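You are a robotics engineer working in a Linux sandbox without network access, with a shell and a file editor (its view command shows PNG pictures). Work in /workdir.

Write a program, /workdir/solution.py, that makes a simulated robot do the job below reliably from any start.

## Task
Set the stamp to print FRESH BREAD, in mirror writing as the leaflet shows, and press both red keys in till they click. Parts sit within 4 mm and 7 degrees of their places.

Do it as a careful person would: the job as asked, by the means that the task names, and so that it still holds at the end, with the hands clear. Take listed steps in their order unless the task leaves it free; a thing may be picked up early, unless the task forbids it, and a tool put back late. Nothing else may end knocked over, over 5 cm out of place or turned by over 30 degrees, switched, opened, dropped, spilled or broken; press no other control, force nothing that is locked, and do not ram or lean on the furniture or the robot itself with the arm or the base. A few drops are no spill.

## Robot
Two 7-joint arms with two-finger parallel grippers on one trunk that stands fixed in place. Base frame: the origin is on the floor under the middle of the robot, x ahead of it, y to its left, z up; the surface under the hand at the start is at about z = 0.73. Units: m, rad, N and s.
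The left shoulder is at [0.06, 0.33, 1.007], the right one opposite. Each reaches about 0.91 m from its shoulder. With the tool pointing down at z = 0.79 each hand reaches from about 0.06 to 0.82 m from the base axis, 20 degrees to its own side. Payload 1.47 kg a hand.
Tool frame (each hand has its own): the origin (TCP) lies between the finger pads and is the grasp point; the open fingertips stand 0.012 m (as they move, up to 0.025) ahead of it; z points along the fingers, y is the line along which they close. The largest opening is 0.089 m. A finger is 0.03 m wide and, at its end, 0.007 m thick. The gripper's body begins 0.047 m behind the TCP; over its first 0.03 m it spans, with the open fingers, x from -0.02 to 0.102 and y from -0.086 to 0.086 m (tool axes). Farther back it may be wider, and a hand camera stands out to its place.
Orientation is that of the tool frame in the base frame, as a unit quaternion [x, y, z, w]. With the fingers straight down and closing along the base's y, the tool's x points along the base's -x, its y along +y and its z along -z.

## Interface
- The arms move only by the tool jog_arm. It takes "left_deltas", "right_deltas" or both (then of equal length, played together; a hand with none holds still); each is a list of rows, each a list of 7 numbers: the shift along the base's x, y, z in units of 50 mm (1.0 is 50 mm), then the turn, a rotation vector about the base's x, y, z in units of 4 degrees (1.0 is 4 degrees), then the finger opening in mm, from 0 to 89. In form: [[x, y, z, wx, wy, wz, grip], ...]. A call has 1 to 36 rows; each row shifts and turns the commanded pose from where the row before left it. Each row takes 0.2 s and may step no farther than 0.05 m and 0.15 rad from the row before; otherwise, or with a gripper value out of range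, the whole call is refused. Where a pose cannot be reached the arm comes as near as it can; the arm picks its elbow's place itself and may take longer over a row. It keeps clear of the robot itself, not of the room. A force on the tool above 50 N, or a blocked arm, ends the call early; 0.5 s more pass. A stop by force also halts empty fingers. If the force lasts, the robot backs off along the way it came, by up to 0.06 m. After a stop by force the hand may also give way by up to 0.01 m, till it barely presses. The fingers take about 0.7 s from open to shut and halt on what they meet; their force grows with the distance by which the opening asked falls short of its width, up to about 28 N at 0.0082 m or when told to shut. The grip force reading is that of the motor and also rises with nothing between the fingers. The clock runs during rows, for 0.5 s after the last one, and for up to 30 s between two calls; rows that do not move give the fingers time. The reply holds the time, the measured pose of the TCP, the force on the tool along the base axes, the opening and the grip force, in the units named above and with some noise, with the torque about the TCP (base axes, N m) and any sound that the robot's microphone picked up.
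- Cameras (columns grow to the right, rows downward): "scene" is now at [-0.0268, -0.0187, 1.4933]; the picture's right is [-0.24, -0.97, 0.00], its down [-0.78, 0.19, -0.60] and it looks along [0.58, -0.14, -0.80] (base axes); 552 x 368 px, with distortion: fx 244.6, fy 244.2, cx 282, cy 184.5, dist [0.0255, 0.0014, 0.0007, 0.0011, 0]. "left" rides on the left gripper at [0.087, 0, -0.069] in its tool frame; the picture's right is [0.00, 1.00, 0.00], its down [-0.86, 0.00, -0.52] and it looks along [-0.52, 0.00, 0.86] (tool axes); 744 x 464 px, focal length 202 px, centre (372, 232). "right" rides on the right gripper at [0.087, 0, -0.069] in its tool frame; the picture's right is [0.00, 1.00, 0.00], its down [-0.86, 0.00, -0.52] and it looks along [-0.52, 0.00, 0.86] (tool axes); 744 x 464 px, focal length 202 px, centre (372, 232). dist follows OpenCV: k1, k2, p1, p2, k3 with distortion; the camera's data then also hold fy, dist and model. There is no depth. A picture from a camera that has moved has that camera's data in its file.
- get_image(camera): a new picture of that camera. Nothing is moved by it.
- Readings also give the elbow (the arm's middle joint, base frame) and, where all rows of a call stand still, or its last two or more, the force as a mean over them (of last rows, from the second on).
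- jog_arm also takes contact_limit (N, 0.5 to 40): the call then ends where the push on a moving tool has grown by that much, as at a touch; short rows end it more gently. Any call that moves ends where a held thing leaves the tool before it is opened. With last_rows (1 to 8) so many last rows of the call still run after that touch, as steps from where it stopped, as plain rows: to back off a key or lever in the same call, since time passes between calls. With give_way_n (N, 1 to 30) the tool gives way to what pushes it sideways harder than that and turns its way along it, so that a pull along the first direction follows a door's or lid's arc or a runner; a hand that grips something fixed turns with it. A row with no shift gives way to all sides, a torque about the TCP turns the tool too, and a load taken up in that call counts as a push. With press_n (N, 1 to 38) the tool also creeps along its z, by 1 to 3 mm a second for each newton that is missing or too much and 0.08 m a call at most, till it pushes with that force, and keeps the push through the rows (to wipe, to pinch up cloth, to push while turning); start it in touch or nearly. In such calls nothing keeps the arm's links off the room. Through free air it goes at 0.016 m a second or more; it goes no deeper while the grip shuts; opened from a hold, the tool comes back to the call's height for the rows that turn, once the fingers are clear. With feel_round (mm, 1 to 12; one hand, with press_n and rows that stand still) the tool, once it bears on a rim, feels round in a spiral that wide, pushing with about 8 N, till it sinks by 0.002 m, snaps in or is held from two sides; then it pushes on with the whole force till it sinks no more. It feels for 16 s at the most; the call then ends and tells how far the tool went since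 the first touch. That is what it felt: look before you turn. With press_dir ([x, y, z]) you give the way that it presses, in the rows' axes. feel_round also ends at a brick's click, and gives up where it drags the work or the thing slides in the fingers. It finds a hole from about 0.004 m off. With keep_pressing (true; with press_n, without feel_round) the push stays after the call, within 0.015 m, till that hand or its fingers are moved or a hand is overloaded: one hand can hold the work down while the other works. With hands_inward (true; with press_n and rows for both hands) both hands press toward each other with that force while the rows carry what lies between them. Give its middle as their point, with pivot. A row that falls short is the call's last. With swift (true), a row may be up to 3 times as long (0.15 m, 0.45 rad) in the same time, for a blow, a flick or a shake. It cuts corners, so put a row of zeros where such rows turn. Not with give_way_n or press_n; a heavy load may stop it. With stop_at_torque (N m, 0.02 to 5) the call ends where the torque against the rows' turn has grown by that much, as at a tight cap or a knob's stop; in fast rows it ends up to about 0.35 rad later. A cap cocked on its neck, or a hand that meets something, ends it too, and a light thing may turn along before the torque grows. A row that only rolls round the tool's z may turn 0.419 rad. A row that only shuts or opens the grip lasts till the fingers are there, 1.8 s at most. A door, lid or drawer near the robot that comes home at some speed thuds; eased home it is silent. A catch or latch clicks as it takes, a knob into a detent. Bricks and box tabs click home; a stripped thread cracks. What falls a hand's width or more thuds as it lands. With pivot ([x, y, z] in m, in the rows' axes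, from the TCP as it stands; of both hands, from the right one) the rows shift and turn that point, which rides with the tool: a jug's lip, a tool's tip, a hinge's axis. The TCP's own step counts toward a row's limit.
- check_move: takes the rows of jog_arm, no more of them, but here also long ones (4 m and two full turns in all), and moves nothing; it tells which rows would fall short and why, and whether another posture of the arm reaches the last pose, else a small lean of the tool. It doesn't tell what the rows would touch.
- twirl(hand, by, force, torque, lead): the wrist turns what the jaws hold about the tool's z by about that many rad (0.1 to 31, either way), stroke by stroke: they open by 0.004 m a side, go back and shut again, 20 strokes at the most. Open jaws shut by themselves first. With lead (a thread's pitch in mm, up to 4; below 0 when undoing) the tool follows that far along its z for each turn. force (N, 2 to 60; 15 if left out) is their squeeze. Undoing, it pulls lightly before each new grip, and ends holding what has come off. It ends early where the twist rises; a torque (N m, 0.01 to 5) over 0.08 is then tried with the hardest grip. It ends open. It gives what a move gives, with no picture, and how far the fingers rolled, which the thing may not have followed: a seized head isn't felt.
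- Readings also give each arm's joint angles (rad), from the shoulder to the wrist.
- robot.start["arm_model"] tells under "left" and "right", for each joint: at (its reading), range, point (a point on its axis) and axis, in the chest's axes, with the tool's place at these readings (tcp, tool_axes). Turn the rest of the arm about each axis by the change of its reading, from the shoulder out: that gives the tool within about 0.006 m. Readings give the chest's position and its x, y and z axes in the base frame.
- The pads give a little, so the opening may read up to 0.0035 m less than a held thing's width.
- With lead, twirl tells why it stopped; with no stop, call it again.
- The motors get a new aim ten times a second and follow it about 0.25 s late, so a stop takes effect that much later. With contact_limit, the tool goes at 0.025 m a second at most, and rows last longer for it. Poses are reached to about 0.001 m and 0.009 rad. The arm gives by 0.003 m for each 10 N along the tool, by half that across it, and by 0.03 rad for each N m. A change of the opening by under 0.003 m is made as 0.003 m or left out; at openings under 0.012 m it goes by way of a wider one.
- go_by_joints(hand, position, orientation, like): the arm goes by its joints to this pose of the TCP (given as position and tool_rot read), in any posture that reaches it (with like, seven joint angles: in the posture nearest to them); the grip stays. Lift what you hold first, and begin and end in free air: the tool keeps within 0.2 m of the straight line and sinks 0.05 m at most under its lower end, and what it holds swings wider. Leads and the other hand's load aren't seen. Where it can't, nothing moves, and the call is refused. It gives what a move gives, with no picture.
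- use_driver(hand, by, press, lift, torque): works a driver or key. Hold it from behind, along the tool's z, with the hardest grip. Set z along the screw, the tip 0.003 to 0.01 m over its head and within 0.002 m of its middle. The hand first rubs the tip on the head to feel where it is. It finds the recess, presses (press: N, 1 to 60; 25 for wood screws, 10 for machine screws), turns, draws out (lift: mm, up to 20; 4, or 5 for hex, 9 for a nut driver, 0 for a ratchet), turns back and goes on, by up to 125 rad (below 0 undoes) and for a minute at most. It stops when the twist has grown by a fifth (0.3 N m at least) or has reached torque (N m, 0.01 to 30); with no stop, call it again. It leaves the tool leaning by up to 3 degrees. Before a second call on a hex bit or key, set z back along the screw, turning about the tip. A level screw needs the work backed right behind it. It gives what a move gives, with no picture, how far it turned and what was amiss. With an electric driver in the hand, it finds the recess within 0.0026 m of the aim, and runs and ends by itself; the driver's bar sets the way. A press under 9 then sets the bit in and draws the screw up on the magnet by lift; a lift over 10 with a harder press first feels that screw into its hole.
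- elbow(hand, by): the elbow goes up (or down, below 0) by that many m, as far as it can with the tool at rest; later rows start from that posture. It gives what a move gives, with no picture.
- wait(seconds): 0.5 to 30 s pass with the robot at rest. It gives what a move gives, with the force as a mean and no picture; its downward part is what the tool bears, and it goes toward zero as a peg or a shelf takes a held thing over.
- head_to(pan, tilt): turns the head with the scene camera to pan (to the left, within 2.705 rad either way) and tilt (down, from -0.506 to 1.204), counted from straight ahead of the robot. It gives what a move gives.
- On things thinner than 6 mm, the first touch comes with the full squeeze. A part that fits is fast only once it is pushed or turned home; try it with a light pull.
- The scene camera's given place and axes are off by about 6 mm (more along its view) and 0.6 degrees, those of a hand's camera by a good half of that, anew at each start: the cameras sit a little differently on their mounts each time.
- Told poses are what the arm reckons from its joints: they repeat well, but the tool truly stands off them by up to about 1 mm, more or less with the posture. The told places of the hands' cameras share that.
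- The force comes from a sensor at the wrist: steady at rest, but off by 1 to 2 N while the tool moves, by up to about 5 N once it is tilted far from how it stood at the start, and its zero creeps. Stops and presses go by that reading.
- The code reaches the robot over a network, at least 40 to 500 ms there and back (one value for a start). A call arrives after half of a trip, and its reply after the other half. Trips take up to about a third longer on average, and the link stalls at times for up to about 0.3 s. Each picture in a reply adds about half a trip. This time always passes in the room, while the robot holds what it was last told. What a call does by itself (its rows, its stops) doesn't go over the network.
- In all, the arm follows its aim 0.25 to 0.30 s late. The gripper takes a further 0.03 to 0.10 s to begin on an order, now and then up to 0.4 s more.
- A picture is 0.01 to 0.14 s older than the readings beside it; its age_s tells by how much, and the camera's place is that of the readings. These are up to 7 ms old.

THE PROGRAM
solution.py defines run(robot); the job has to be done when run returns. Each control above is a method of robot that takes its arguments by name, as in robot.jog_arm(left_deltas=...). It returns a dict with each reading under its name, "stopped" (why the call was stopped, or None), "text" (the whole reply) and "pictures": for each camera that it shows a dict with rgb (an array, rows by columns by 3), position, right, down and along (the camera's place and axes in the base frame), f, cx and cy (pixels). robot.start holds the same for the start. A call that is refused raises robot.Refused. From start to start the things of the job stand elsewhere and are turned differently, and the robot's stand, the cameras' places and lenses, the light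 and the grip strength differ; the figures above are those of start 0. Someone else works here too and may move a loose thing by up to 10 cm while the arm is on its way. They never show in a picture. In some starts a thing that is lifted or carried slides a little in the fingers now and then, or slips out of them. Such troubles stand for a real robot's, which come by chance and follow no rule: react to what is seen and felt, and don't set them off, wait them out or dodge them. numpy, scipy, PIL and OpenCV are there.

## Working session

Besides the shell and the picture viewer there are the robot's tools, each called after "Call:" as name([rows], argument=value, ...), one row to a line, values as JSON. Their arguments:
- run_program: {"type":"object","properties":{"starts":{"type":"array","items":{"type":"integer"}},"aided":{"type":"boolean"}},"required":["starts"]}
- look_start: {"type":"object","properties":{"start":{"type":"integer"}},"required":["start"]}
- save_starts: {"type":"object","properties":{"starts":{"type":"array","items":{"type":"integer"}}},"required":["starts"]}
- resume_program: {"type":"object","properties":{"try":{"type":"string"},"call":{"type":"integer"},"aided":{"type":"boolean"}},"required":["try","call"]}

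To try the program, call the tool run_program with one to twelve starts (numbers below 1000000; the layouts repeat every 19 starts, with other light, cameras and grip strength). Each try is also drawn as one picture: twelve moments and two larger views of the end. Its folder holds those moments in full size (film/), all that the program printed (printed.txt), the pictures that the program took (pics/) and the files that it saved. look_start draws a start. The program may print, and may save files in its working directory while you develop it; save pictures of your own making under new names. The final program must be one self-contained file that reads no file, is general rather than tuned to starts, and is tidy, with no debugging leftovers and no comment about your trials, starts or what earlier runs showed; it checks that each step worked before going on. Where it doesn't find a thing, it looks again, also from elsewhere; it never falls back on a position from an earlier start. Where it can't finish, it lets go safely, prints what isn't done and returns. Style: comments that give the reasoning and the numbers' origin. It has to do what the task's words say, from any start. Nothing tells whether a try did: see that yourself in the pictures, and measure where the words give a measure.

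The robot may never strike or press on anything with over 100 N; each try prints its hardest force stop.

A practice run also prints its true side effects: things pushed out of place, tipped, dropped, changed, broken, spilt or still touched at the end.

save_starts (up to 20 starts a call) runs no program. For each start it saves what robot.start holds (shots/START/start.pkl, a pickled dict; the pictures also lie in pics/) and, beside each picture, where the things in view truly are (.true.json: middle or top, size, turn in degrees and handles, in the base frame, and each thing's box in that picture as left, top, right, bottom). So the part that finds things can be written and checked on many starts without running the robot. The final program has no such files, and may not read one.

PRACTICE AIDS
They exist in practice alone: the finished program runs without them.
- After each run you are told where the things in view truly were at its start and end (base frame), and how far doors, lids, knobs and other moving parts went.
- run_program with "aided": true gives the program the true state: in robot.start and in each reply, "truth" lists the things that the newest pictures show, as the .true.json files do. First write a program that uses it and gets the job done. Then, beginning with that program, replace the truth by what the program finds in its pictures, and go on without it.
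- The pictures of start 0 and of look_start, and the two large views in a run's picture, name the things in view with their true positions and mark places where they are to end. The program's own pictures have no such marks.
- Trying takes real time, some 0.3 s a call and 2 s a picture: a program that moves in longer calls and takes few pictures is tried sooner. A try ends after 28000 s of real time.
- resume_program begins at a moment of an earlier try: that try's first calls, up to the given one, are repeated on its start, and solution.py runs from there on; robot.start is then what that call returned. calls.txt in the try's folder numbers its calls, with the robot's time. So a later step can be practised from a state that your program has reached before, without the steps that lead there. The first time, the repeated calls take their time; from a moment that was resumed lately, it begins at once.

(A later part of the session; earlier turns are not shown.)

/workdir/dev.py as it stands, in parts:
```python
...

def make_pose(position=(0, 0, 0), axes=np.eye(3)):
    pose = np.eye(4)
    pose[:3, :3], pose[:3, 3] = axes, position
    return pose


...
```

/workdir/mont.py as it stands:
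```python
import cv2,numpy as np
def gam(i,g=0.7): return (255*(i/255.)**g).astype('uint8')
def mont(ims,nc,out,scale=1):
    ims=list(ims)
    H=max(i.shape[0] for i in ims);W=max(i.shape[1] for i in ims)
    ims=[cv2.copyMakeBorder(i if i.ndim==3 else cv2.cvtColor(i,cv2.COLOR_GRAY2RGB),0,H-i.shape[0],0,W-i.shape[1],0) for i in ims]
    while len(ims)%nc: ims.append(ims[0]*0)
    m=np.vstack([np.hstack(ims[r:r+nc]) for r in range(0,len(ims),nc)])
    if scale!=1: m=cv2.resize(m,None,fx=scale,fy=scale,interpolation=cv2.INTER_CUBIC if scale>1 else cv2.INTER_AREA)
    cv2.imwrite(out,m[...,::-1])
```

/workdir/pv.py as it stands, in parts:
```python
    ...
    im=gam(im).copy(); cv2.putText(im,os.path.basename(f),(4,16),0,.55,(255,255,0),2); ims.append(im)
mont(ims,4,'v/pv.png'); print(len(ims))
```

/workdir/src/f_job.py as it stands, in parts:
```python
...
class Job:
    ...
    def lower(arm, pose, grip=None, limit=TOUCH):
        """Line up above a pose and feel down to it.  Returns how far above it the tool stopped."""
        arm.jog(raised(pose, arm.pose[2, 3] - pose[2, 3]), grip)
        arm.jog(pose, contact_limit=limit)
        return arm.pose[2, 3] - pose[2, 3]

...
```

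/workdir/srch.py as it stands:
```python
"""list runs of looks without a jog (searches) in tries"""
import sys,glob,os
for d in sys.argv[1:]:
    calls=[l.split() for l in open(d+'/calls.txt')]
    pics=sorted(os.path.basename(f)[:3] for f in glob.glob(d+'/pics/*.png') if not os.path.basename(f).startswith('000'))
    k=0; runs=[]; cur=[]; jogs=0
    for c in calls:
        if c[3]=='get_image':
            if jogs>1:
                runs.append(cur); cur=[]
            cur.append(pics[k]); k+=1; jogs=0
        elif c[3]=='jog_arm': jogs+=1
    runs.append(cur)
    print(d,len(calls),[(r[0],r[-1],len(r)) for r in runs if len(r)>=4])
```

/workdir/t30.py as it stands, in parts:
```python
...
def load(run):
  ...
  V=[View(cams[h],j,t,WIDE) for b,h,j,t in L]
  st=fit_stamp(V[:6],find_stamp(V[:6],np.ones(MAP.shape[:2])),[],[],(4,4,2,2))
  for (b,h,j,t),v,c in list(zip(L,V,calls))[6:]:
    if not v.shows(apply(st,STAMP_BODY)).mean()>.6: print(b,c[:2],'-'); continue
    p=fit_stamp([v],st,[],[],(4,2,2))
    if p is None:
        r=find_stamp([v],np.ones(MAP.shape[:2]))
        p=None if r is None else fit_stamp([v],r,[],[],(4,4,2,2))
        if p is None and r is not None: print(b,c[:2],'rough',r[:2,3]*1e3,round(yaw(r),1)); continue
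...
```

```bash
cd /workdir && for d in runs/026_*; do echo -n "$(wc -c < $d/printed.txt) "; done; echo; python3 srch.py runs/026_*; sed -i 's/st=fit_stamp(V\[:6\],find_stamp(V\[:6\],np.ones(MAP.shape\[:2\])),\[\],\[\],(4,4,2,2))/R=Room(); R.locate_stamp(V[:6]); st=R.stamp/; s/p=fit_stamp(\[v\],st,\[\],\[\],(4,2,2))/p=R.track_stamp([v],st)/; s/fit_stamp(\[v\],r,\[\],\[\],(4,4,2,2))/R.track_stamp([v],r)/; s/r=find_stamp(\[v\],np.ones(MAP.shape\[:2\]))/r=find_stamp([v],MAP[...,0]<.76)/' t30.py; python3 t30.py 026_start210 | grep -v ' -$'
```

```text
0 0 0 0 0 0 0 0 0 0 0 0 
runs/026_start207 409 [('016', '058', 8)]
runs/026_start208 413 [('017', '054', 8), ('196', '211', 4)]
runs/026_start209 382 [('014', '051', 8), ('195', '210', 4)]
runs/026_start210 635 [('014', '052', 7), ('065', '091', 7), ('106', '131', 7), ('165', '176', 4), ('290', '310', 6), ('325', '346', 7)]
runs/026_start211 394 [('015', '052', 8)]
runs/026_start212 383 [('015', '052', 7), ('160', '171', 4)]
runs/026_start213 436 [('016', '058', 8), ('168', '187', 4), ('218', '231', 4)]
runs/026_start214 389 [('014', '047', 7), ('181', '196', 4)]
runs/026_start215 379 [('016', '048', 7), ('158', '179', 6)]
runs/026_start216 413 [('015', '053', 8), ('175', '200', 6)]
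runs/026_start217 375 [('015', '049', 7)]
runs/026_start218 359 [('014', '052', 8)]
065_left.png ['51', '86.3'] [572.4 200.6] -18.1
071_left.png ['55', '94.0'] [572.6 201.9] -18.2
075_left.png ['58', '99.0'] [571.8 201.2] -18.1
079_left.png ['61', '103.0'] [572.3 200.9] -18.1
084_left.png ['65', '111.2'] [573.4 201.7] -17.9
087_left.png ['68', '115.5'] [572.3 202.2] -18.1
111_left.png ['88', '158.2'] [573.5 201.2] -18.0
115_left.png ['91', '164.2'] [571.9 201.4] -18.2
118_left.png ['94', '168.2'] [572.5 200.7] -18.2
123_left.png ['98', '176.4'] [574.  201.8] -18.0
126_left.png ['101', '180.8'] [572.8 203.2] -18.1
131_left.png ['104', '192.1'] [572.1 199.8] -18.3
142_left.png ['114', '209.4'] [495.9 257.1] -20.7
155_left.png ['125', '229.0'] [496.  258.1] -20.6
165_left.png ['134', '245.0'] [495.  257.3] -20.7
169_left.png ['138', '252.7'] [496.6 256.8] -20.7
176_left.png ['144', '261.4'] [494.9 257.4] -20.7
184_left.png ['151', '275.9'] [496.4 256.7] -20.9
193_left.png ['159', '286.6'] [495.8 256.6] -20.7
206_left.png ['171', '307.2'] [494.4 257.3] -20.8
213_left.png ['177', '317.6'] [494.3 257.5] -20.7
216_left.png ['180', '322.3'] [495.  258.2] -20.8
225_left.png ['188', '339.2'] [495.4 257.1] -20.6
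233_left.png ['196', '350.1'] [495.7 257. ] -20.6
247_left.png ['208', '378.1'] ?
255_left.png ['216', '388.8'] [495.1 257. ] -20.7
268_left.png ['228', '416.3'] rough [476. 208.] -16.0
277_left.png ['236', '427.0'] [495.5 257. ] -20.8
281_left.png ['240', '432.3'] [495.7 256.8] -21.1
290_left.png ['248', '446.1'] [495.3 256.9] -20.8
294_left.png ['252', '453.7'] [495.6 258.4] -20.9
298_left.png ['256', '460.9'] [495.1 257.3] -21.0
306_left.png ['263', '473.7'] [494.8 257.1] -20.6
329_left.png ['285', '518.1'] [495.6 257. ] -20.6
333_left.png ['288', '524.1'] [494.3 257.1] -20.5
336_left.png ['291', '528.2'] [494.6 257.2] -20.7
340_left.png ['295', '536.4'] [495.3 257.7] -20.2
343_left.png ['298', '540.7'] [494.7 258.4] -20.3
346_left.png ['301', '549.6'] [494.2 257.5] -20.7
356_left.png ['310', '565.2'] [494.5 255.6] -20.7
362_left.png ['316', '575.8'] [494.7 255.4] -20.7
368_left.png ['321', '584.4'] [494.9 258.2] -20.7
376_left.png ['329', '601.1'] [495.5 257. ] -20.9
384_left.png ['337', '611.8'] [495.5 257.1] -20.9
388_left.png ['340', '616.4'] [494.  256.9] -20.7
404_left.png ['356', '644.0'] [494.3 257.4] -20.6
415_left.png ['366', '660.6'] [493.3 256.7] -20.7
421_left.png ['372', '671.1'] [493.6 256.4] -20.8
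426_left.png ['377', '677.6'] [494.1 257.3] -20.7
444_left.png ['394', '709.0'] [494.8 257.4] -20.9
480_left.png ['428', '766.7'] [495.  258.2] -21.0
488_left.png ['436', '783.0'] ?
496_left.png ['444', '793.9'] [494.6 256.8] -20.8
512_left.png ['459', '819.4'] [493.7 256.5] -21.1
518_left.png ['465', '830.0'] [493.9 256.4] -21.3
523_left.png ['470', '838.1'] [494.1 257.2] -20.7
532_left.png ['478', '853.1'] ?
540_left.png ['486', '863.8'] [494.7 256.5] -20.3
544_left.png ['490', '871.1'] [494.6 259.8] -20.5
552_left.png ['498', '887.3'] ?
561_left.png ['506', '898.0'] rough [496. 256.] -20.0
573_left.png ['518', '926.1'] ?
581_left.png ['526', '936.8'] rough [496. 256.] -20.0
608_left.png ['552', '982.9'] [475.9 208. ] -20.0
617_left.png ['560', '999.5'] rough [496. 256.] -20.0
625_left.png ['568', '1010.2'] ?
638_right.png ['581', '1035.3'] ?
645_right.png ['587', '1046.5'] ?
652_left.png ['594', '1058.9'] rough [492. 252.] -16.0
673_left.png ['615', '1093.4'] rough [492. 252.] -16.0
692_left.png ['633', '1128.2'] ?
```

View /workdir/runs/026_start210/film.png

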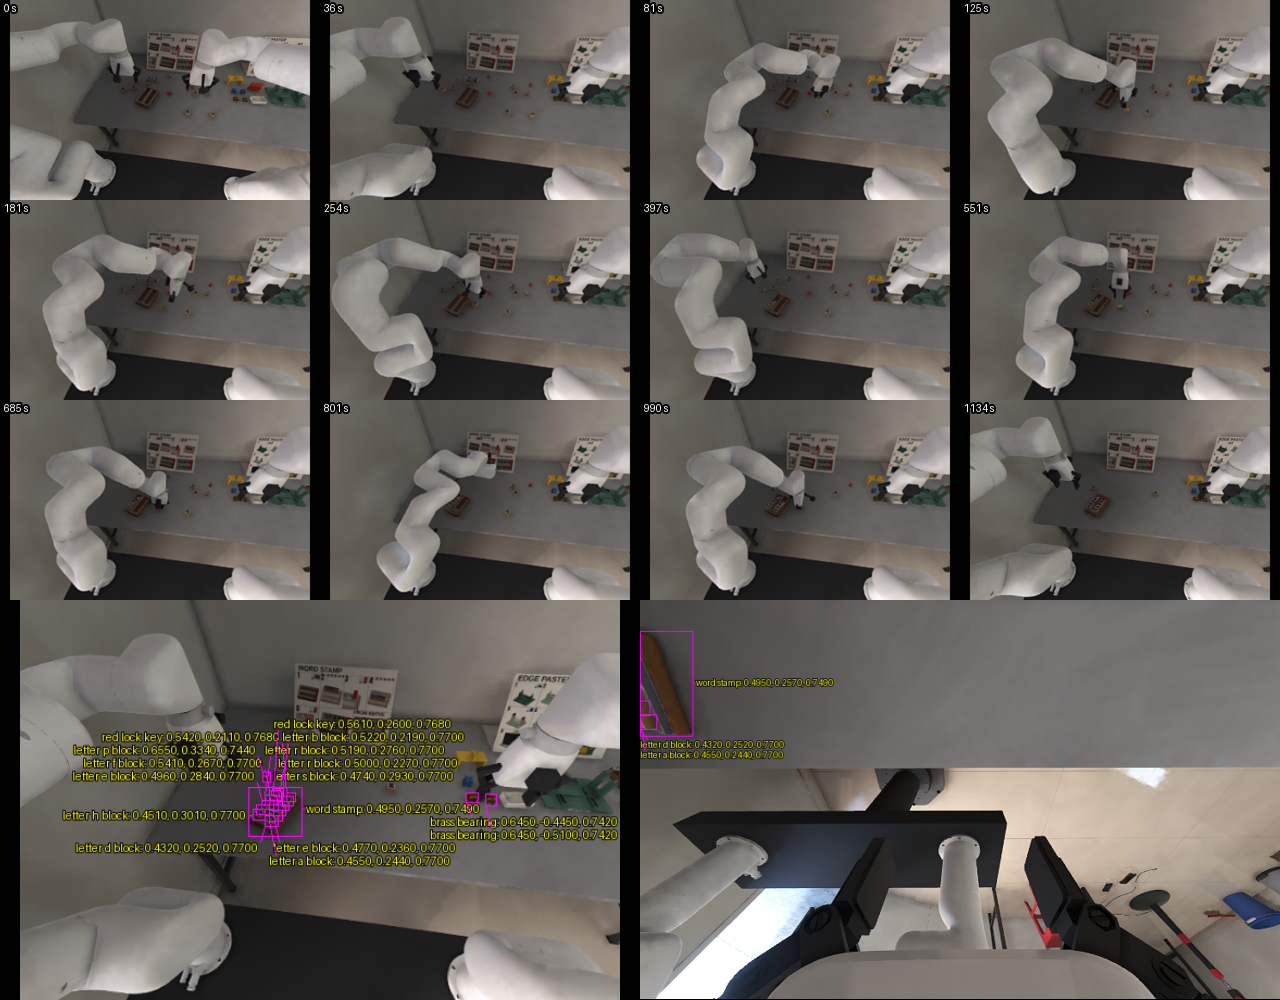

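```bash
cd /workdir && awk '$1>=44 && $1<=118' runs/026_start210/calls.txt | awk '{printf "%s:%s:%s  ", $1,$2,$4}'; echo; python3 - <<'E'
import glob,json,cv2,os,numpy as np
from mont import *
ims=[]
for f in sorted(glob.glob('runs/026_start210/pics/*.png')):
    n=int(os.path.basename(f)[:3])
    if n in (52,65,71,91,99,106,111,131,142,155) or 50<n<66 or 90<n<107 or 130<n<156:
        j=json.load(open(f[:-4]+'.json')); print(n,j['position'],j['along'])
        im=gam(cv2.imread(f)[...,::-1]).copy(); cv2.putText(im,os.path.basename(f),(4,22),0,.8,(255,255,0),2); ims.append(im)
mont(ims,3,'v/pv.png',.72)
E
```

```text
44:75.8:jog_arm  45:77.3:jog_arm  46:79.0:go_by_joints  47:81.1:go_by_joints  48:83.0:go_by_joints  49:84.5:jog_arm  50:86.1:jog_arm  51:86.3:get_image  52:89.5:go_by_joints  53:92.5:go_by_joints  54:93.8:wait  55:94.0:get_image  56:97.5:go_by_joints  57:98.8:wait  58:99.0:get_image  59:101.5:go_by_joints  60:102.8:wait  61:103.0:get_image  62:106.5:go_by_joints  63:109.8:go_by_joints  64:111.0:wait  65:111.2:get_image  66:114.1:go_by_joints  67:115.3:wait  68:115.5:get_image  69:124.8:go_by_joints  70:126.0:wait  71:126.2:get_image  72:127.9:jog_arm  73:132.5:jog_arm  74:134.1:jog_arm  75:135.7:jog_arm  76:136.9:go_by_joints  77:138.1:wait  78:138.3:get_image  79:139.5:jog_arm  80:144.5:jog_arm  81:145.8:jog_arm  82:147.6:jog_arm  83:149.1:jog_arm  84:149.3:get_image  85:153.1:go_by_joints  86:156.7:go_by_joints  87:158.0:wait  88:158.2:get_image  89:162.7:go_by_joints  90:163.9:wait  91:164.2:get_image  92:166.8:go_by_joints  93:168.0:wait  94:168.2:get_image  95:171.7:go_by_joints  96:175.0:go_by_joints  97:176.2:wait  98:176.4:get_image  99:179.4:go_by_joints  100:180.6:wait  101:180.8:get_image  102:190.7:go_by_joints  103:191.9:wait  104:192.1:get_image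  105:193.8:jog_arm  106:198.4:jog_arm  107:200.0:jog_arm  108:201.6:jog_arm  109:203.0:go_by_joints  110:204.7:go_by_joints  111:206.3:go_by_joints  112:207.9:go_by_joints  113:209.2:wait  114:209.4:get_image  115:210.5:jog_arm  116:215.4:jog_arm  117:216.8:jog_arm  118:218.5:jog_arm  
52 [0.4703, -0.3019, 0.9493] [0.042, 0.1932, -0.9803]
65 [0.586, 0.1614, 0.9602] [-0.194, -0.35, -0.9164]
71 [0.5587, 0.1027, 1.0] [0.0004, -0.0001, -1.0]
91 [0.5033, 0.1312, 0.924] [-0.1642, -0.4882, -0.8572]
99 [0.4997, 0.1666, 0.9244] [-0.0018, -0.514, -0.8578]
106 [0.5002, 0.166, 0.9246] [-0.0018, -0.5114, -0.8593]
111 [0.4998, 0.08, 1.0] [0.0047, 0.0006, -1.0]
131 [0.4973, 0.0458, 0.9644] [0.0443, 0.4828, -0.8746]
142 [0.3938, 0.1418, 0.8717] [0.7576, -0.4394, -0.4826]
149 [0.3922, 0.1413, 0.8699] [0.7643, -0.4332, -0.4776]
155 [0.4614, 0.0101, 0.9241] [0.2532, 0.4492, -0.8568]
```

View /workdir/v/pv.png

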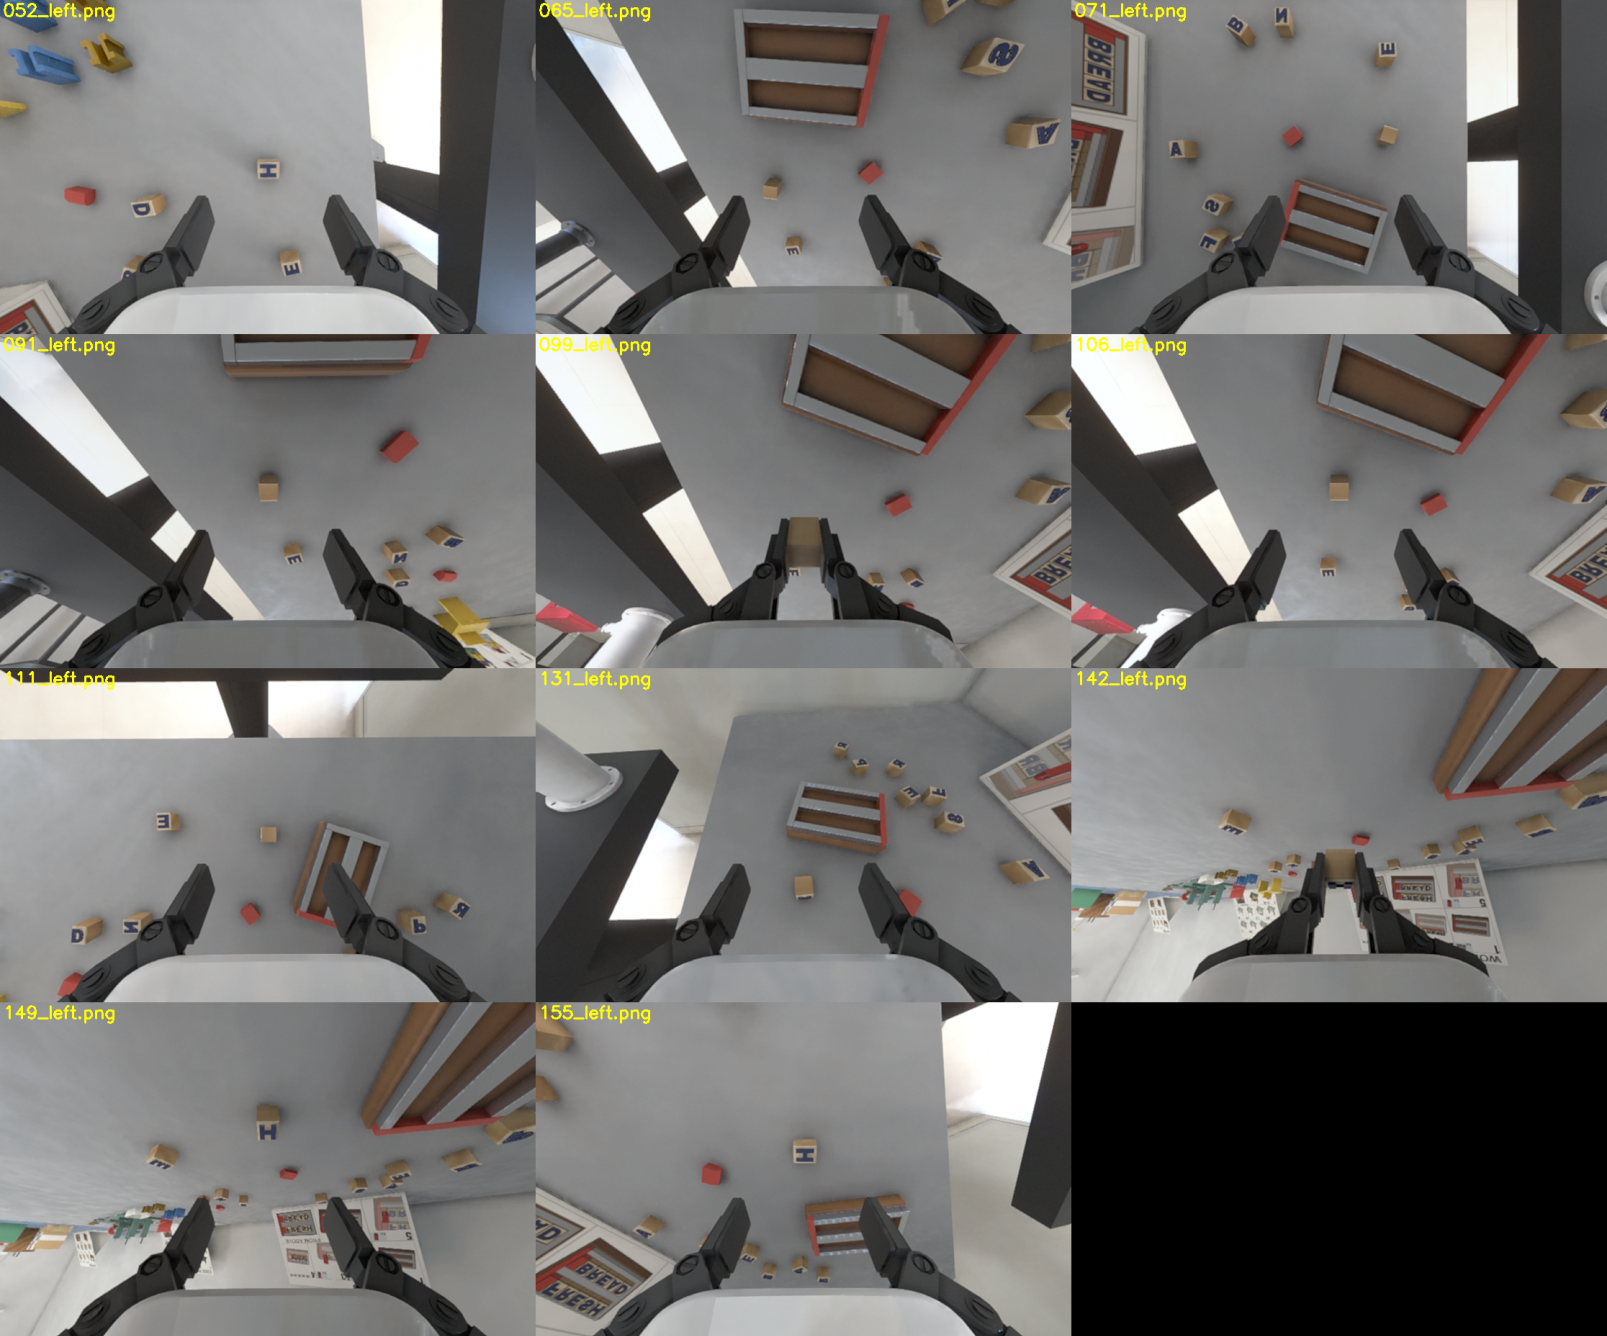

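```bash
cd /workdir && md5sum solution.py && ls runs | tail -20 && cat pv.py && ls runs/026*/ | head -30
```

```text
3fe51f628d82d1c1242e967bfff19b4c  solution.py
023_start109
023_start110
023_start111
024_start51
024_start52
024_start53
025_start53
025_start54
026_start207
026_start208
026_start209
026_start210
026_start211
026_start212
026_start213
026_start214
026_start215
026_start216
026_start217
026_start218
"""pv.py RUN x y z  first last : crops of the program's pictures round a point"""
import sys,glob,json,cv2,numpy as np,os
from mont import *
run=sys.argv[1]; pt=np.array([float(a) for a in sys.argv[2:5]]); a,b=int(sys.argv[5]),int(sys.argv[6]); R=float(sys.argv[7]) if len(sys.argv)>7 else .13
ims=[]
for f in sorted(glob.glob('runs/%s/pics/*.png'%run)):
    n=int(os.path.basename(f)[:3])
    if not a<=n<=b or 'scene' in f: continue
    j=json.load(open(f[:-4]+'.json')); d=pt-j['position']; z=d@j['along']
    px=np.array([d@j['right'],d@j['down']])/z*j['f']+(j['cx'],j['cy']); r=R/z*j['f']; s=400/(2*r)
    im=cv2.warpAffine(cv2.imread(f)[...,::-1],np.array([[s,0,200-s*px[0]],[0,s,200-s*px[1]]]),(400,400),flags=cv2.INTER_CUBIC)
    im=gam(im).copy(); cv2.putText(im,os.path.basename(f),(4,16),0,.55,(255,255,0),2); ims.append(im)
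mont(ims,4,'v/pv.png'); print(len(ims))
runs/026_start207/:
calls.txt
film
film.png
pics
printed.txt
solution.py

runs/026_start208/:
calls.txt
film
film.png
pics
printed.txt
solution.py

runs/026_start209/:
calls.txt
film
film.png
pics
printed.txt
solution.py

runs/026_start210/:
calls.txt
film
film.png
pics
printed.txt
```

```bash
cd /workdir && cut -c1-220 runs/026_start210/calls.txt | sed -n '95,125p'; wc -l runs/026_start210/calls.txt; ls runs/026_start210/film; ls runs/026_start210/pics | grep png | tr '\n' ' '
```

```text
95 171.7 s go_by_joints
96 175.0 s go_by_joints
97 176.2 s wait
98 176.4 s get_image
99 179.4 s go_by_joints
100 180.6 s wait
101 180.8 s get_image
102 190.7 s go_by_joints
103 191.9 s wait
104 192.1 s get_image
105 193.8 s jog_arm
106 198.4 s jog_arm
107 200.0 s jog_arm
108 201.6 s jog_arm
109 203.0 s go_by_joints
110 204.7 s go_by_joints
111 206.3 s go_by_joints
112 207.9 s go_by_joints
113 209.2 s wait
114 209.4 s get_image
115 210.5 s jog_arm
116 215.4 s jog_arm
117 216.8 s jog_arm
118 218.5 s jog_arm
119 220.2 s jog_arm
120 220.5 s get_image
121 222.4 s go_by_joints
122 225.8 s go_by_joints
123 227.6 s go_by_joints
124 228.8 s wait
125 229.0 s get_image
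635 runs/026_start210/calls.txt
00_0s.png
01_36s.png
02_81s.png
03_125s.png
04_181s.png
05_254s.png
06_397s.png
07_551s.png
08_685s.png
09_801s.png
10_990s.png
11_1134s.png
000_left.png 000_right.png 000_scene.png 014_left.png 017_left.png 024_left.png 033_right.png 036_right.png 043_right.png 052_left.png 065_left.png 071_left.png 075_left.png 079_left.png 084_left.png 087_left.png 091_left.png 099_left.png 106_left.png 111_left.png 115_left.png 118_left.png 123_left.png 126_left.png 131_left.png 142_left.png 149_left.png 155_left.png 165_left.png 169_left.png 173_left.png 176_left.png 184_left.png 193_left.png 197_left.png 206_left.png 213_left.png 216_left.png 225_left.png 233_left.png 238_left.png 247_left.png 255_left.png 260_left.png 268_left.png 277_left.png 281_left.png 290_left.png 294_left.png 298_left.png 303_left.png 306_left.png 310_left.png 319_left.png 325_left.png 329_left.png 333_left.png 336_left.png 340_left.png 343_left.png 346_left.png 356_left.png 362_left.png 368_left.png 376_left.png 384_left.png 388_left.png 395_left.png 401_left.png 404_left.png 415_left.png 421_left.png 426_left.png 434_left.png 440_left.png 444_left.png 459_right.png 466_right.png 472_right.png 480_left.png 488_left.png 496_left.png 502_left.png 512_left.png 518_left.png 523_left.png 532_left.png 540_left.png 544_left.png 552_left.png 561_left.png 565_left.png 573_left.png 581_left.png 589_right.png 596_right.png 602_right.png 608_left.png 617_left.png 625_left.png 631_right.png 638_right.png 645_right.png 652_left.png 662_left.png 668_left.png 673_left.png 681_left.png 688_left.png 692_left.png 
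```

```bash
cd /workdir && wc -l solution.py && sed -n 1,330p solution.py
```

```text
1725 solution.py
"""Set the word stamp to print FRESH BREAD and lock both rows with the red keys.

The hand cameras find the stamp, the letter blocks and the keys.  Each part is then carried to its
slot in the leaflet's order.  A part that no hand can take straight to its slot (too far, boxed in,
or lying on its side like the keys) is first set down, or stood up, on a free spot of the table.

Lengths are in metres, angles in degrees (joint angles in radians); a pose is a 4 x 4 matrix.
"""
import collections
import contextlib
import itertools

import cv2
import numpy as np
from scipy import ndimage, optimize
from scipy.spatial.transform import Rotation

MM = 1e-3
HANDS = ('left', 'right')
TABLE = 0.730                   # height of the table top, as the task gives it

# ---------------------------------------------------------------------------------------------
# The kit, measured in close pictures
# ---------------------------------------------------------------------------------------------
# The stamp's frame lies on the table under its middle, with x toward the red wall.
STAMP_HALF = np.array([83, 56, 19]) * MM
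FLOOR, RAIL = 26 * MM, 38 * MM  # heights of the channels' floor and of the rails and walls
ROW_END = 68.9 * MM             # the channels run from -ROW_END to the red wall at +ROW_END
ROW_HALF_WIDTH = 15.5 * MM
RED_WALL_BACK = 78.7 * MM
FRAME_HALF_WIDTH = 52 * MM
# The leaflet's view from above has the red wall on the right and FRESH in the upper row.  Each
# word starts at the key and runs leftward, and the letters stand upright toward +y.
ROWS = (('FRESH', 26 * MM), ('BREAD', -26 * MM))

# A part's frame lies in its middle, with the axes that it has once it sits in the stamp.
BLOCK_HALF = np.array([12, 15, 13.5]) * MM
KEY_HALF = np.array([8, 14.5, 12]) * MM
KEY_PROFILE = ((8, 12), (8, -4), (3.5, -12))        # half thickness and height, mm: a tapered nose
RELIEF = 1.5 * MM                                   # the letters stand this far out of the block
# Outlines of the mirrored letters from above, as x,y in tenths of a millimetre; holes follow '/'.
# N and P are spares, which are read so that they are left alone.
LETTERS = {
    'A': '-27,110 27,110 87,-110 40,-110 28,-80 -28,-80 -40,-110 -87,-110 / 0,33 16,-32 -16,-32',
    'B': '90,110 -45,110 -70,101 -83,82 -85,52 -76,25 -58,6 -82,-14 -90,-50 -85,-84 -68,-103 '
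         '-44,-110 90,-110 / 28,67 -16,67 -26,46 -16,23 28,23 / '
         '28,-21 -18,-21 -29,-43 -18,-64 28,-64',
    'D': '92,110 0,110 -40,104 -70,83 -88,45 -92,0 -88,-45 -70,-83 -40,-104 0,-110 92,-110 / '
         '26,62 0,62 -20,48 -27,0 -20,-48 0,-62 26,-62',
    'E': '90,110 -88,110 -88,64 20,64 20,24 -73,24 -73,-21 20,-21 20,-64 -90,-64 -90,-110 90,-110',
    'F': '91,110 -91,110 -91,63 18,63 18,16 -75,16 -75,-29 20,-29 20,-110 91,-110',
    'H': '92,110 35,110 35,29 -35,29 -35,110 -92,110 -92,-110 -35,-110 -35,-25 35,-25 35,-110 '
         '92,-110',
    'N': '92,110 40,110 -40,15 -40,110 -92,110 -92,-110 -40,-110 40,-15 40,-110 92,-110',
    'P': '94,110 -35,110 -66,100 -86,76 -94,40 -86,0 -68,-26 -42,-37 26,-38 26,-110 94,-110 / '
         '21,60 -3,60 -19,36 -3,10 21,10',
    'R': '88,110 -35,110 -65,101 -82,80 -87,45 -78,6 -55,-22 -88,-110 -30,-110 8,-35 30,-35 '
         '30,-110 88,-110 / 26,62 -10,62 -24,41 -10,19 26,19',
    'S': '0,112 -45,104 -72,85 -84,48 -36,43 -20,62 5,65 20,54 12,40 -55,18 -82,-10 -90,-45 '
         '-78,-84 -50,-105 0,-112 50,-104 78,-82 91,-40 38,-36 18,-61 -12,-63 -26,-50 -14,-33 '
         '50,-14 78,10 88,52 78,84 50,104',
}


# ---------------------------------------------------------------------------------------------
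# Geometry
# ---------------------------------------------------------------------------------------------
def rot(axis, angle):
    """Rotation matrices about 'x', 'y' or 'z' for angles in radians."""
    angle = np.asarray(angle, float)
    i, j = {'x': (1, 2), 'y': (2, 0), 'z': (0, 1)}[axis]
    matrix = np.zeros(angle.shape + (3, 3))
    matrix[..., 3 - i - j, 3 - i - j] = 1
    matrix[..., i, i] = matrix[..., j, j] = np.cos(angle)
    matrix[..., j, i] = np.sin(angle)
    matrix[..., i, j] = -np.sin(angle)
    return matrix


def make_pose(position=(0, 0, 0), axes=np.eye(3)):
    pose = np.eye(4)
    pose[:3, :3], pose[:3, 3] = axes, position
    return pose


def turned(axis, degrees):
    return make_pose(axes=rot(axis, np.radians(degrees)))


def raised(pose, height):
    return make_pose((0, 0, height)) @ pose


def inverse(pose):
    return make_pose(-pose[:3, 3] @ pose[:3, :3], pose[:3, :3].T)


def apply(pose, points):
    return np.asarray(points) @ pose[:3, :3].T + pose[:3, 3]


def nudged(pose, step):
    """The pose shifted by step[:3] millimetres and turned in place by step[3:6] degrees."""
    turn = cv2.Rodrigues(np.radians(step[3:6]))[0]
    return make_pose(pose[:3, 3] + np.multiply(step[:3], MM), turn @ pose[:3, :3])


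def distance(a, b):
    return np.linalg.norm(a[:3, 3] - b[:3, 3])


def angle_between(a, b):
    return np.degrees(np.arccos(np.clip((np.sum(a[:3, :3] * b[:3, :3]) - 1) / 2, -1, 1)))


def corners(low, high):
    return np.array(list(itertools.product(*zip(low, high))))


def skin(low, high, spacing):
    """Points all over the surface of a box."""
    ticks = [np.linspace(a, b, int(np.ceil((b - a) / spacing)) + 1) for a, b in zip(low, high)]
    points = np.array(list(itertools.product(*ticks)))
    return points[(np.isclose(points, low) | np.isclose(points, high)).any(1)]


def box_distance(points, pose, half):
    """How far points are outside a box; zero inside."""
    outside = np.maximum(np.abs((points - pose[:3, 3]) @ pose[:3, :3]) - half, 0)
    return np.linalg.norm(outside, axis=-1)


def best_step(misfit, spread, rounds=6):
    """The step with the least misfit(step), by Gauss-Newton with little weight on outliers.

    The misfits come in units of their noise; spread is the likely size of each number of the
    step, and 0 holds that number still.
    """
    spread = np.asarray(spread, float)
    free, step = np.flatnonzero(spread), np.zeros(len(spread))
    prior = spread[free] ** -2
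    for _ in range(rounds):
        miss = misfit(step)
        slope = np.stack([(misfit(step + 0.1 * unit) - miss) / 0.1
                          for unit in np.eye(len(step))[free]])
        weighted = slope / np.sqrt(1 + miss ** 2)
        step[free] -= np.linalg.solve(weighted @ slope.T + np.diag(prior),
                                      weighted @ miss + prior * step[free])
    return step


# The 24 ways to relabel the axes of a box.
BOX_TURNS = [make_pose(axes=np.round(axes)) for axes in Rotation.create_group('O').as_matrix()]
# One of them for each face that can be up.
UPS = list({tuple(turn[:3, 2]): turn for turn in BOX_TURNS}.values())


class Part:
    """A letter block (kind is its letter) or a key (kind is 'key')."""

    def __init__(self, kind, pose=None):
        self.kind, self.pose = kind, pose
        self.slot = None                # its pose in the stamp's frame, once it sits there
        self.locked = False             # a key that has clicked
        self.doubtful = False           # the pictures so far leave open which way it lies
        self.rough = False              # it has tumbled, and only its silhouette has been fitted
        if kind == 'key':
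            self.half = KEY_HALF
            self.corners = np.array([(sx * x * MM, sy * KEY_HALF[1], z * MM) for x, z in KEY_PROFILE
                                     for sx in (1, -1) for sy in (1, -1)])
        else:
            self.half = BLOCK_HALF
            self.corners = corners(-self.half, self.half)

    def resting(self, spot, turn, yaw):
        """Its pose on the table at that spot, with the z of a BOX_TURNS frame up."""
        height = np.abs(turn[:3, 2]) @ self.half
        return make_pose((*spot[:2], TABLE + height)) @ turned('z', yaw) @ turn.T

    def lift(self):
        """How far it is above the table."""
        return self.pose[2, 3] - np.abs(self.pose[2, :3]) @ self.half - TABLE

    def width(self, grasp):
        """Its width between the fingers for that pose of the tool in its frame."""
        return 2 * self.half[np.abs(grasp[:3, 1]).argmax()]


# ---------------------------------------------------------------------------------------------
# The hand's shape
# ---------------------------------------------------------------------------------------------
FINGER_HALF_WIDTH = 15 * MM


def fingertip(opening):
    """How far the fingertips stand ahead of the TCP; found by touching the table."""
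    return np.interp(opening / MM, (0, 24, 30, 36, 45, 60, 89),
                     (25.1, 25.5, 25.5, 24.8, 24.0, 21.5, 12.6)) * MM


def finger_boxes(opening):
    """Pads, shanks, knuckles and linkage as boxes (low, high) in the tool frame."""
    gap, tip = opening / 2 / MM, fingertip(opening) / MM
    boxes = [((-25, -55 - 0.7 * gap, -77), (25, 55 + 0.7 * gap, -47))]
    for inner, outer, back, front in ((gap, gap + 7, tip - 18, tip),
                                      (gap, gap + 13, tip - 42, tip - 18),
                                      (gap - 8, gap + 33, -47, tip - 38)):
        boxes += [((-15, inner, back), (15, outer, front)),
                  ((-15, -outer, back), (15, -inner, front))]
    return np.array(boxes) * MM


# The gripper's housing with the wrist, and the camera on its bracket; a little oversize.
BODY_BOXES = np.array([((-62, -58, -260), (42, 58, -75)), ((25, -45, -125), (105, 45, -55))]) * MM


# ---------------------------------------------------------------------------------------------
# Pictures
# ---------------------------------------------------------------------------------------------
# A hand camera in the tool frame as the task gives it; the columns are right, down and along.
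NOMINAL_MOUNT = make_pose((0.087, 0, -0.069), rot('y', np.radians(-31.14)) @ rot('z', np.pi / 2))
# Straight stretches of one open finger's outline (tool frame, mm), bright side on the left as
# the camera sees them.  The last three are the white housing's rim in front of the linkage.
FINGER_OUTLINE = np.array([
    (9.5, -44.0, 9.3, -9.6, -44.0, 9.2), (-13.1, -44.0, 7.8, -13.2, -44.0, -22.8),
    (15.6, -49.8, 9.6, 15.3, -45.7, 9.6), (16.8, -50.8, -4.0, 16.6, -50.8, 7.6),
    (9.1, -57.5, -24.2, 9.1, -57.4, -4.5), (9.0, -72.6, -44.3, 9.4, -63.5, -35.5),
    (7.2, -76.0, -53.5, 7.6, -76.4, -49.8), (25.2, -28.9, -47.8, 24.8, -33.2, -47.9),
    (24.9, -35.0, -48.2, 24.8, -38.4, -48.9), (24.8, -40.8, -49.6, 24.7, -43.2, -50.7),
]).reshape(-1, 2, 3) * MM


def sample(image, pixels):
    return ndimage.map_coordinates(image, (pixels[..., 1], pixels[..., 0]), order=1, mode='nearest')


def blurred(image, sigma):
    return cv2.GaussianBlur(image, (0, 0), sigma)


class Camera:
    """A hand camera: its lens, where it truly sits on the hand, and its colour cast."""

    def __init__(self, pictures):
        """Calibrate from pictures of the table taken with the fingers wide open."""
        self.focal = pictures[0]['f']
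        self.centre = np.array([pictures[0]['cx'], pictures[0]['cy']]) - 0.5
        stack = np.array([picture['rgb'] for picture in pictures], np.float32)
        # The grey table fills most of each picture, so the median gives the cast.
        middle = stack[:, 100:350:3, ::3]
        table = np.median(middle / (middle[..., 1:2] + 1), (0, 1, 2))
        self.balance = (table[1] / table).astype(np.float32)
        # The fingers are darker than all else: the brightest of the pictures leaves just them.
        self.mount, self.trusted = self.fit_mount(blurred(stack.mean(3).max(0), 0.7))

    def project(self, pose, points):
        local = (points - pose[:3, 3]) @ pose[:3, :3]
        return self.focal * local[..., :2] / np.maximum(local[..., 2:], 0.01) + self.centre

    def fit_mount(self, grey):
        """The mount is off by up to a centimetre, which the fingers' known outline reveals."""
        points, ahead = along(np.vstack([FINGER_OUTLINE, FINGER_OUTLINE[:, ::-1] * (1, -1, 1)]))

        def contrast(mount):
            pixels = self.project(mount, points)
            normals = left_normals(self.project(mount, ahead) - pixels)
            return np.sum(sample(grey, pixels + 3 * normals) - sample(grey, pixels - 3 * normals))

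        shifts = itertools.product(range(-8, 9, 2), range(-8, 9, 2), range(-16, 17, 2))
        mount = max((NOMINAL_MOUNT @ make_pose(np.array(shift) * MM) for shift in shifts),
                    key=contrast)
        for reach in (6, 3, 2):
            pixels = self.project(mount, points)
            normals = left_normals(self.project(mount, ahead) - pixels)
            edges, found = find_edges(grey, pixels, normals, reach)

            def misfit(step):
                # The seventh number is how much sharpening or blur has moved all edges outward.
                off = np.sum((self.project(nudged(mount, step), points) - edges) * normals, 1)
                return (off[found] + step[6]) / 0.3

            step = best_step(misfit, (4, 4, 4, 0.3, 0.3, 0.3, 0.3))
            mount = nudged(mount, step)
        return mount, np.sum(np.abs(misfit(step)) < 1.5) > 0.6 * len(points)


def along(segments, count=8):
    """Points along line segments, and for each another one slightly ahead."""
    start, run = segments[:, :1], segments[:, 1:] - segments[:, :1]
    share = np.linspace(0, 1, count)[:, None]
    return (start + run * share).reshape(-1, 3), (start + run * (share + 0.01)).reshape(-1, 3)


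def left_normals(tangents):
    normals = np.stack([tangents[:, 1], -tangents[:, 0]], 1)
    return normals / (np.linalg.norm(normals, axis=1, keepdims=True) + 1e-12)


def find_edges(image, pixels, normals, reach):
    """Where the image rises fastest within reach along each normal, and whether that is an edge."""
    offsets = np.arange(-reach, reach + 0.01, 0.125)
    line = pixels[:, None] + offsets[:, None] * normals[:, None]
    rise = sample(image, line + normals[:, None]) - sample(image, line - normals[:, None])
    rise = ndimage.gaussian_filter1d(rise, 4, axis=1, mode='nearest')
    best = offsets[rise.argmax(1)]
    return pixels + best[:, None] * normals, (rise.max(1) > 5) & (np.abs(best) < reach)


class View:
    """One picture, with the camera's pose and the colour features that tell the things apart."""

    def __init__(self, camera, picture, tool, opening):
        self.camera, self.pose = camera, tool @ camera.mount
        self.eye = self.pose[:3, 3]
        self.rgb = blurred(picture['rgb'].astype(np.float32) * camera.balance, 0.7)
        red, green, blue = cv2.split(self.rgb)
        total = red + green + blue + 15
        self.light = red - 0.6 * blue       # blue letters against their blocks, even in shade
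        self.warmth = red - blue            # wood and red against the grey rails and table
        self.blueness = (blue - np.maximum(red, green)) / total
        self.redness = np.minimum(red - 2 * green + blue, red - blue) / total
        # The blocks' wood is yellower than the stamp's brown.
        self.woodiness = np.minimum((red - blue) / total - 0.05,
                                    (2 * green - red - blue) / total + 0.025)
        self.hand = self.covered([apply(tool, corners(*box)) for box in finger_boxes(opening)])

    def project(self, points):
        return self.camera.project(self.pose, points)

    def on_level(self, pixel, height):
```

```bash
cd /workdir && cp solution.py final_026.py && cat > solution.py <<'EOF'
def run(robot):
    s = robot.start
    print('t', s['time'], 'left', s['left_position'], s['left_tool_rot'], s['left_force'], s['left_elbow'])
    for t in s.get('truth', []):
        if 'stamp' in str(t).lower()[:80]:
            print(t)
EOF
md5sum final_026.py
```

```text
3fe51f628d82d1c1242e967bfff19b4c  final_026.py
```

Call:
resume_program(try="026_start210", call=108)

```text
start 210: the program ran to its end; ended at 202 s after 0 calls; force stops 0; side effects: ws fresh h is still touched; picture: runs/027_start210/film.png
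truly, at the start (base frame, m): word stamp middle [0.573, 0.201, 0.749], turned -18.0 degrees; letter h block middle [0.48, -0.26, 0.744], turned 78.0 degrees; letter s block middle [0.773, 0.167, 0.744], turned 63.0 degrees; letter e block middle [0.477, -0.096, 0.744], turned 92.0 degrees; letter r block middle [0.737, 0.32, 0.744], turned 36.0 degrees; letter f block middle [0.779, 0.229, 0.744], turned -116.0 degrees; letter d block middle [0.669, -0.242, 0.744], turned -95.0 degrees; letter a block middle [0.833, 0.071, 0.744], turned -175.0 degrees; letter e block middle [0.725, 0.233, 0.744], turned 21.0 degrees; letter r block middle [0.628, 0.404, 0.744], turned 53.0 degrees; letter b block middle [0.731, -0.137, 0.744], turned 56.0 degrees; red lock key middle [0.772, -0.278, 0.738], turned 65.0 degrees; red lock key middle [0.642, 0.047, 0.738], turned 127.0 degrees; letter n block middle [0.655, -0.152, 0.744], turned -1.0 degrees; letter p block middle [0.655, 0.334, 0.744], turned -84.0 degrees
truly, at the end (base frame, m): word stamp middle [0.496, 0.256, 0.749], turned -21.0 degrees; letter h block middle [0.501, 0.08, 0.842], turned -6.0 degrees; letter s block middle [0.773, 0.167, 0.744], turned 63.0 degrees; letter e block middle [0.477, -0.096, 0.744], turned 92.0 degrees; letter r block middle [0.737, 0.32, 0.744], turned 36.0 degrees; letter f block middle [0.779, 0.229, 0.744], turned -116.0 degrees; letter d block middle [0.669, -0.242, 0.744], turned -95.0 degrees; letter a block middle [0.833, 0.071, 0.744], turned -175.0 degrees; letter e block middle [0.725, 0.233, 0.744], turned 21.0 degrees; letter r block middle [0.628, 0.404, 0.744], turned 53.0 degrees; letter b block middle [0.731, -0.137, 0.744], turned 56.0 degrees; red lock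 key middle [0.772, -0.278, 0.738], turned 65.0 degrees; red lock key middle [0.642, 0.047, 0.738], turned 127.0 degrees; letter n block middle [0.655, -0.152, 0.744], turned -1.0 degrees; letter p block middle [0.655, 0.334, 0.744], turned -84.0 degrees; brass bearing middle [0.645, -0.445, 0.742], turned -85.0 degrees
t 201.6 left [0.4991, 0.0634, 0.8544] [0.639, 0.586, 0.366, -0.338] [-0.9, 0.2, 0.3] [0.213, 0.1241, 1.1579]
```

Call:
resume_program(try="026_start210", call=104)

```text
start 210: the program ran to its end; ended at 192 s after 0 calls; force stops 0; side effects: none; picture: runs/028_start210/film.png
truly, at the start (base frame, m): word stamp middle [0.573, 0.201, 0.749], turned -18.0 degrees; letter h block middle [0.48, -0.26, 0.744], turned 78.0 degrees; letter s block middle [0.773, 0.167, 0.744], turned 63.0 degrees; letter e block middle [0.477, -0.096, 0.744], turned 92.0 degrees; letter r block middle [0.737, 0.32, 0.744], turned 36.0 degrees; letter f block middle [0.779, 0.229, 0.744], turned -116.0 degrees; letter d block middle [0.669, -0.242, 0.744], turned -95.0 degrees; letter a block middle [0.833, 0.071, 0.744], turned -175.0 degrees; letter e block middle [0.725, 0.233, 0.744], turned 21.0 degrees; letter r block middle [0.628, 0.404, 0.744], turned 53.0 degrees; letter b block middle [0.731, -0.137, 0.744], turned 56.0 degrees; red lock key middle [0.772, -0.278, 0.738], turned 65.0 degrees; red lock key middle [0.642, 0.047, 0.738], turned 127.0 degrees; letter n block middle [0.655, -0.152, 0.744], turned -1.0 degrees; letter p block middle [0.655, 0.334, 0.744], turned -84.0 degrees
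truly, at the end (base frame, m): word stamp middle [0.573, 0.201, 0.749], turned -18.0 degrees; letter h block middle [0.5, 0.079, 0.745], turned 0.0 degrees; letter s block middle [0.773, 0.167, 0.744], turned 63.0 degrees; letter e block middle [0.477, -0.096, 0.744], turned 92.0 degrees; letter r block middle [0.737, 0.32, 0.744], turned 36.0 degrees; letter f block middle [0.779, 0.229, 0.744], turned -116.0 degrees; letter a block middle [0.833, 0.071, 0.744], turned -175.0 degrees; letter e block middle [0.725, 0.233, 0.744], turned 21.0 degrees; letter r block middle [0.628, 0.404, 0.744], turned 53.0 degrees; red lock key middle [0.642, 0.047, 0.738], turned 127.0 degrees; letter p block middle [0.655, 0.334, 0.744], turned -84.0 degrees; brass bearing middle [0.645, -0.445, 0.742], turned -85.0 degrees; brass bearing middle [0.645, -0.51, 0.742], turned -95.0 degrees
t 192.1 left [0.4989, 0.0622, 0.8549] [0.64, 0.582, 0.37, -0.338] [-1.0, 0.0, 0.9] [0.2141, 0.124, 1.157]
```

Call:
resume_program(try="026_start210", call=105)

```text
start 210: the program ran to its end; ended at 194 s after 0 calls; force stops 0; side effects: none; picture: runs/029_start210/film.png
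truly, at the start (base frame, m): word stamp middle [0.573, 0.201, 0.749], turned -18.0 degrees; letter h block middle [0.48, -0.26, 0.744], turned 78.0 degrees; letter s block middle [0.773, 0.167, 0.744], turned 63.0 degrees; letter e block middle [0.477, -0.096, 0.744], turned 92.0 degrees; letter r block middle [0.737, 0.32, 0.744], turned 36.0 degrees; letter f block middle [0.779, 0.229, 0.744], turned -116.0 degrees; letter d block middle [0.669, -0.242, 0.744], turned -95.0 degrees; letter a block middle [0.833, 0.071, 0.744], turned -175.0 degrees; letter e block middle [0.725, 0.233, 0.744], turned 21.0 degrees; letter r block middle [0.628, 0.404, 0.744], turned 53.0 degrees; letter b block middle [0.731, -0.137, 0.744], turned 56.0 degrees; red lock key middle [0.772, -0.278, 0.738], turned 65.0 degrees; red lock key middle [0.642, 0.047, 0.738], turned 127.0 degrees; letter n block middle [0.655, -0.152, 0.744], turned -1.0 degrees; letter p block middle [0.655, 0.334, 0.744], turned -84.0 degrees
truly, at the end (base frame, m): word stamp middle [0.573, 0.201, 0.749], turned -18.0 degrees; letter h block middle [0.5, 0.079, 0.745], turned 0.0 degrees; letter s block middle [0.773, 0.167, 0.744], turned 63.0 degrees; letter e block middle [0.477, -0.096, 0.744], turned 92.0 degrees; letter r block middle [0.737, 0.32, 0.744], turned 36.0 degrees; letter f block middle [0.779, 0.229, 0.744], turned -116.0 degrees; letter a block middle [0.833, 0.071, 0.744], turned -175.0 degrees; letter e block middle [0.725, 0.233, 0.744], turned 21.0 degrees; letter r block middle [0.628, 0.404, 0.744], turned 53.0 degrees; red lock key middle [0.642, 0.047, 0.738], turned 127.0 degrees; letter p block middle [0.655, 0.334, 0.744], turned -84.0 degrees; brass bearing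 middle [0.645, -0.445, 0.742], turned -85.0 degrees; brass bearing middle [0.645, -0.51, 0.742], turned -95.0 degrees
t 193.8 left [0.4981, 0.062, 0.855] [0.638, 0.584, 0.372, -0.336] [-0.8, -0.2, 0.6] [0.213, 0.1241, 1.1579]
```

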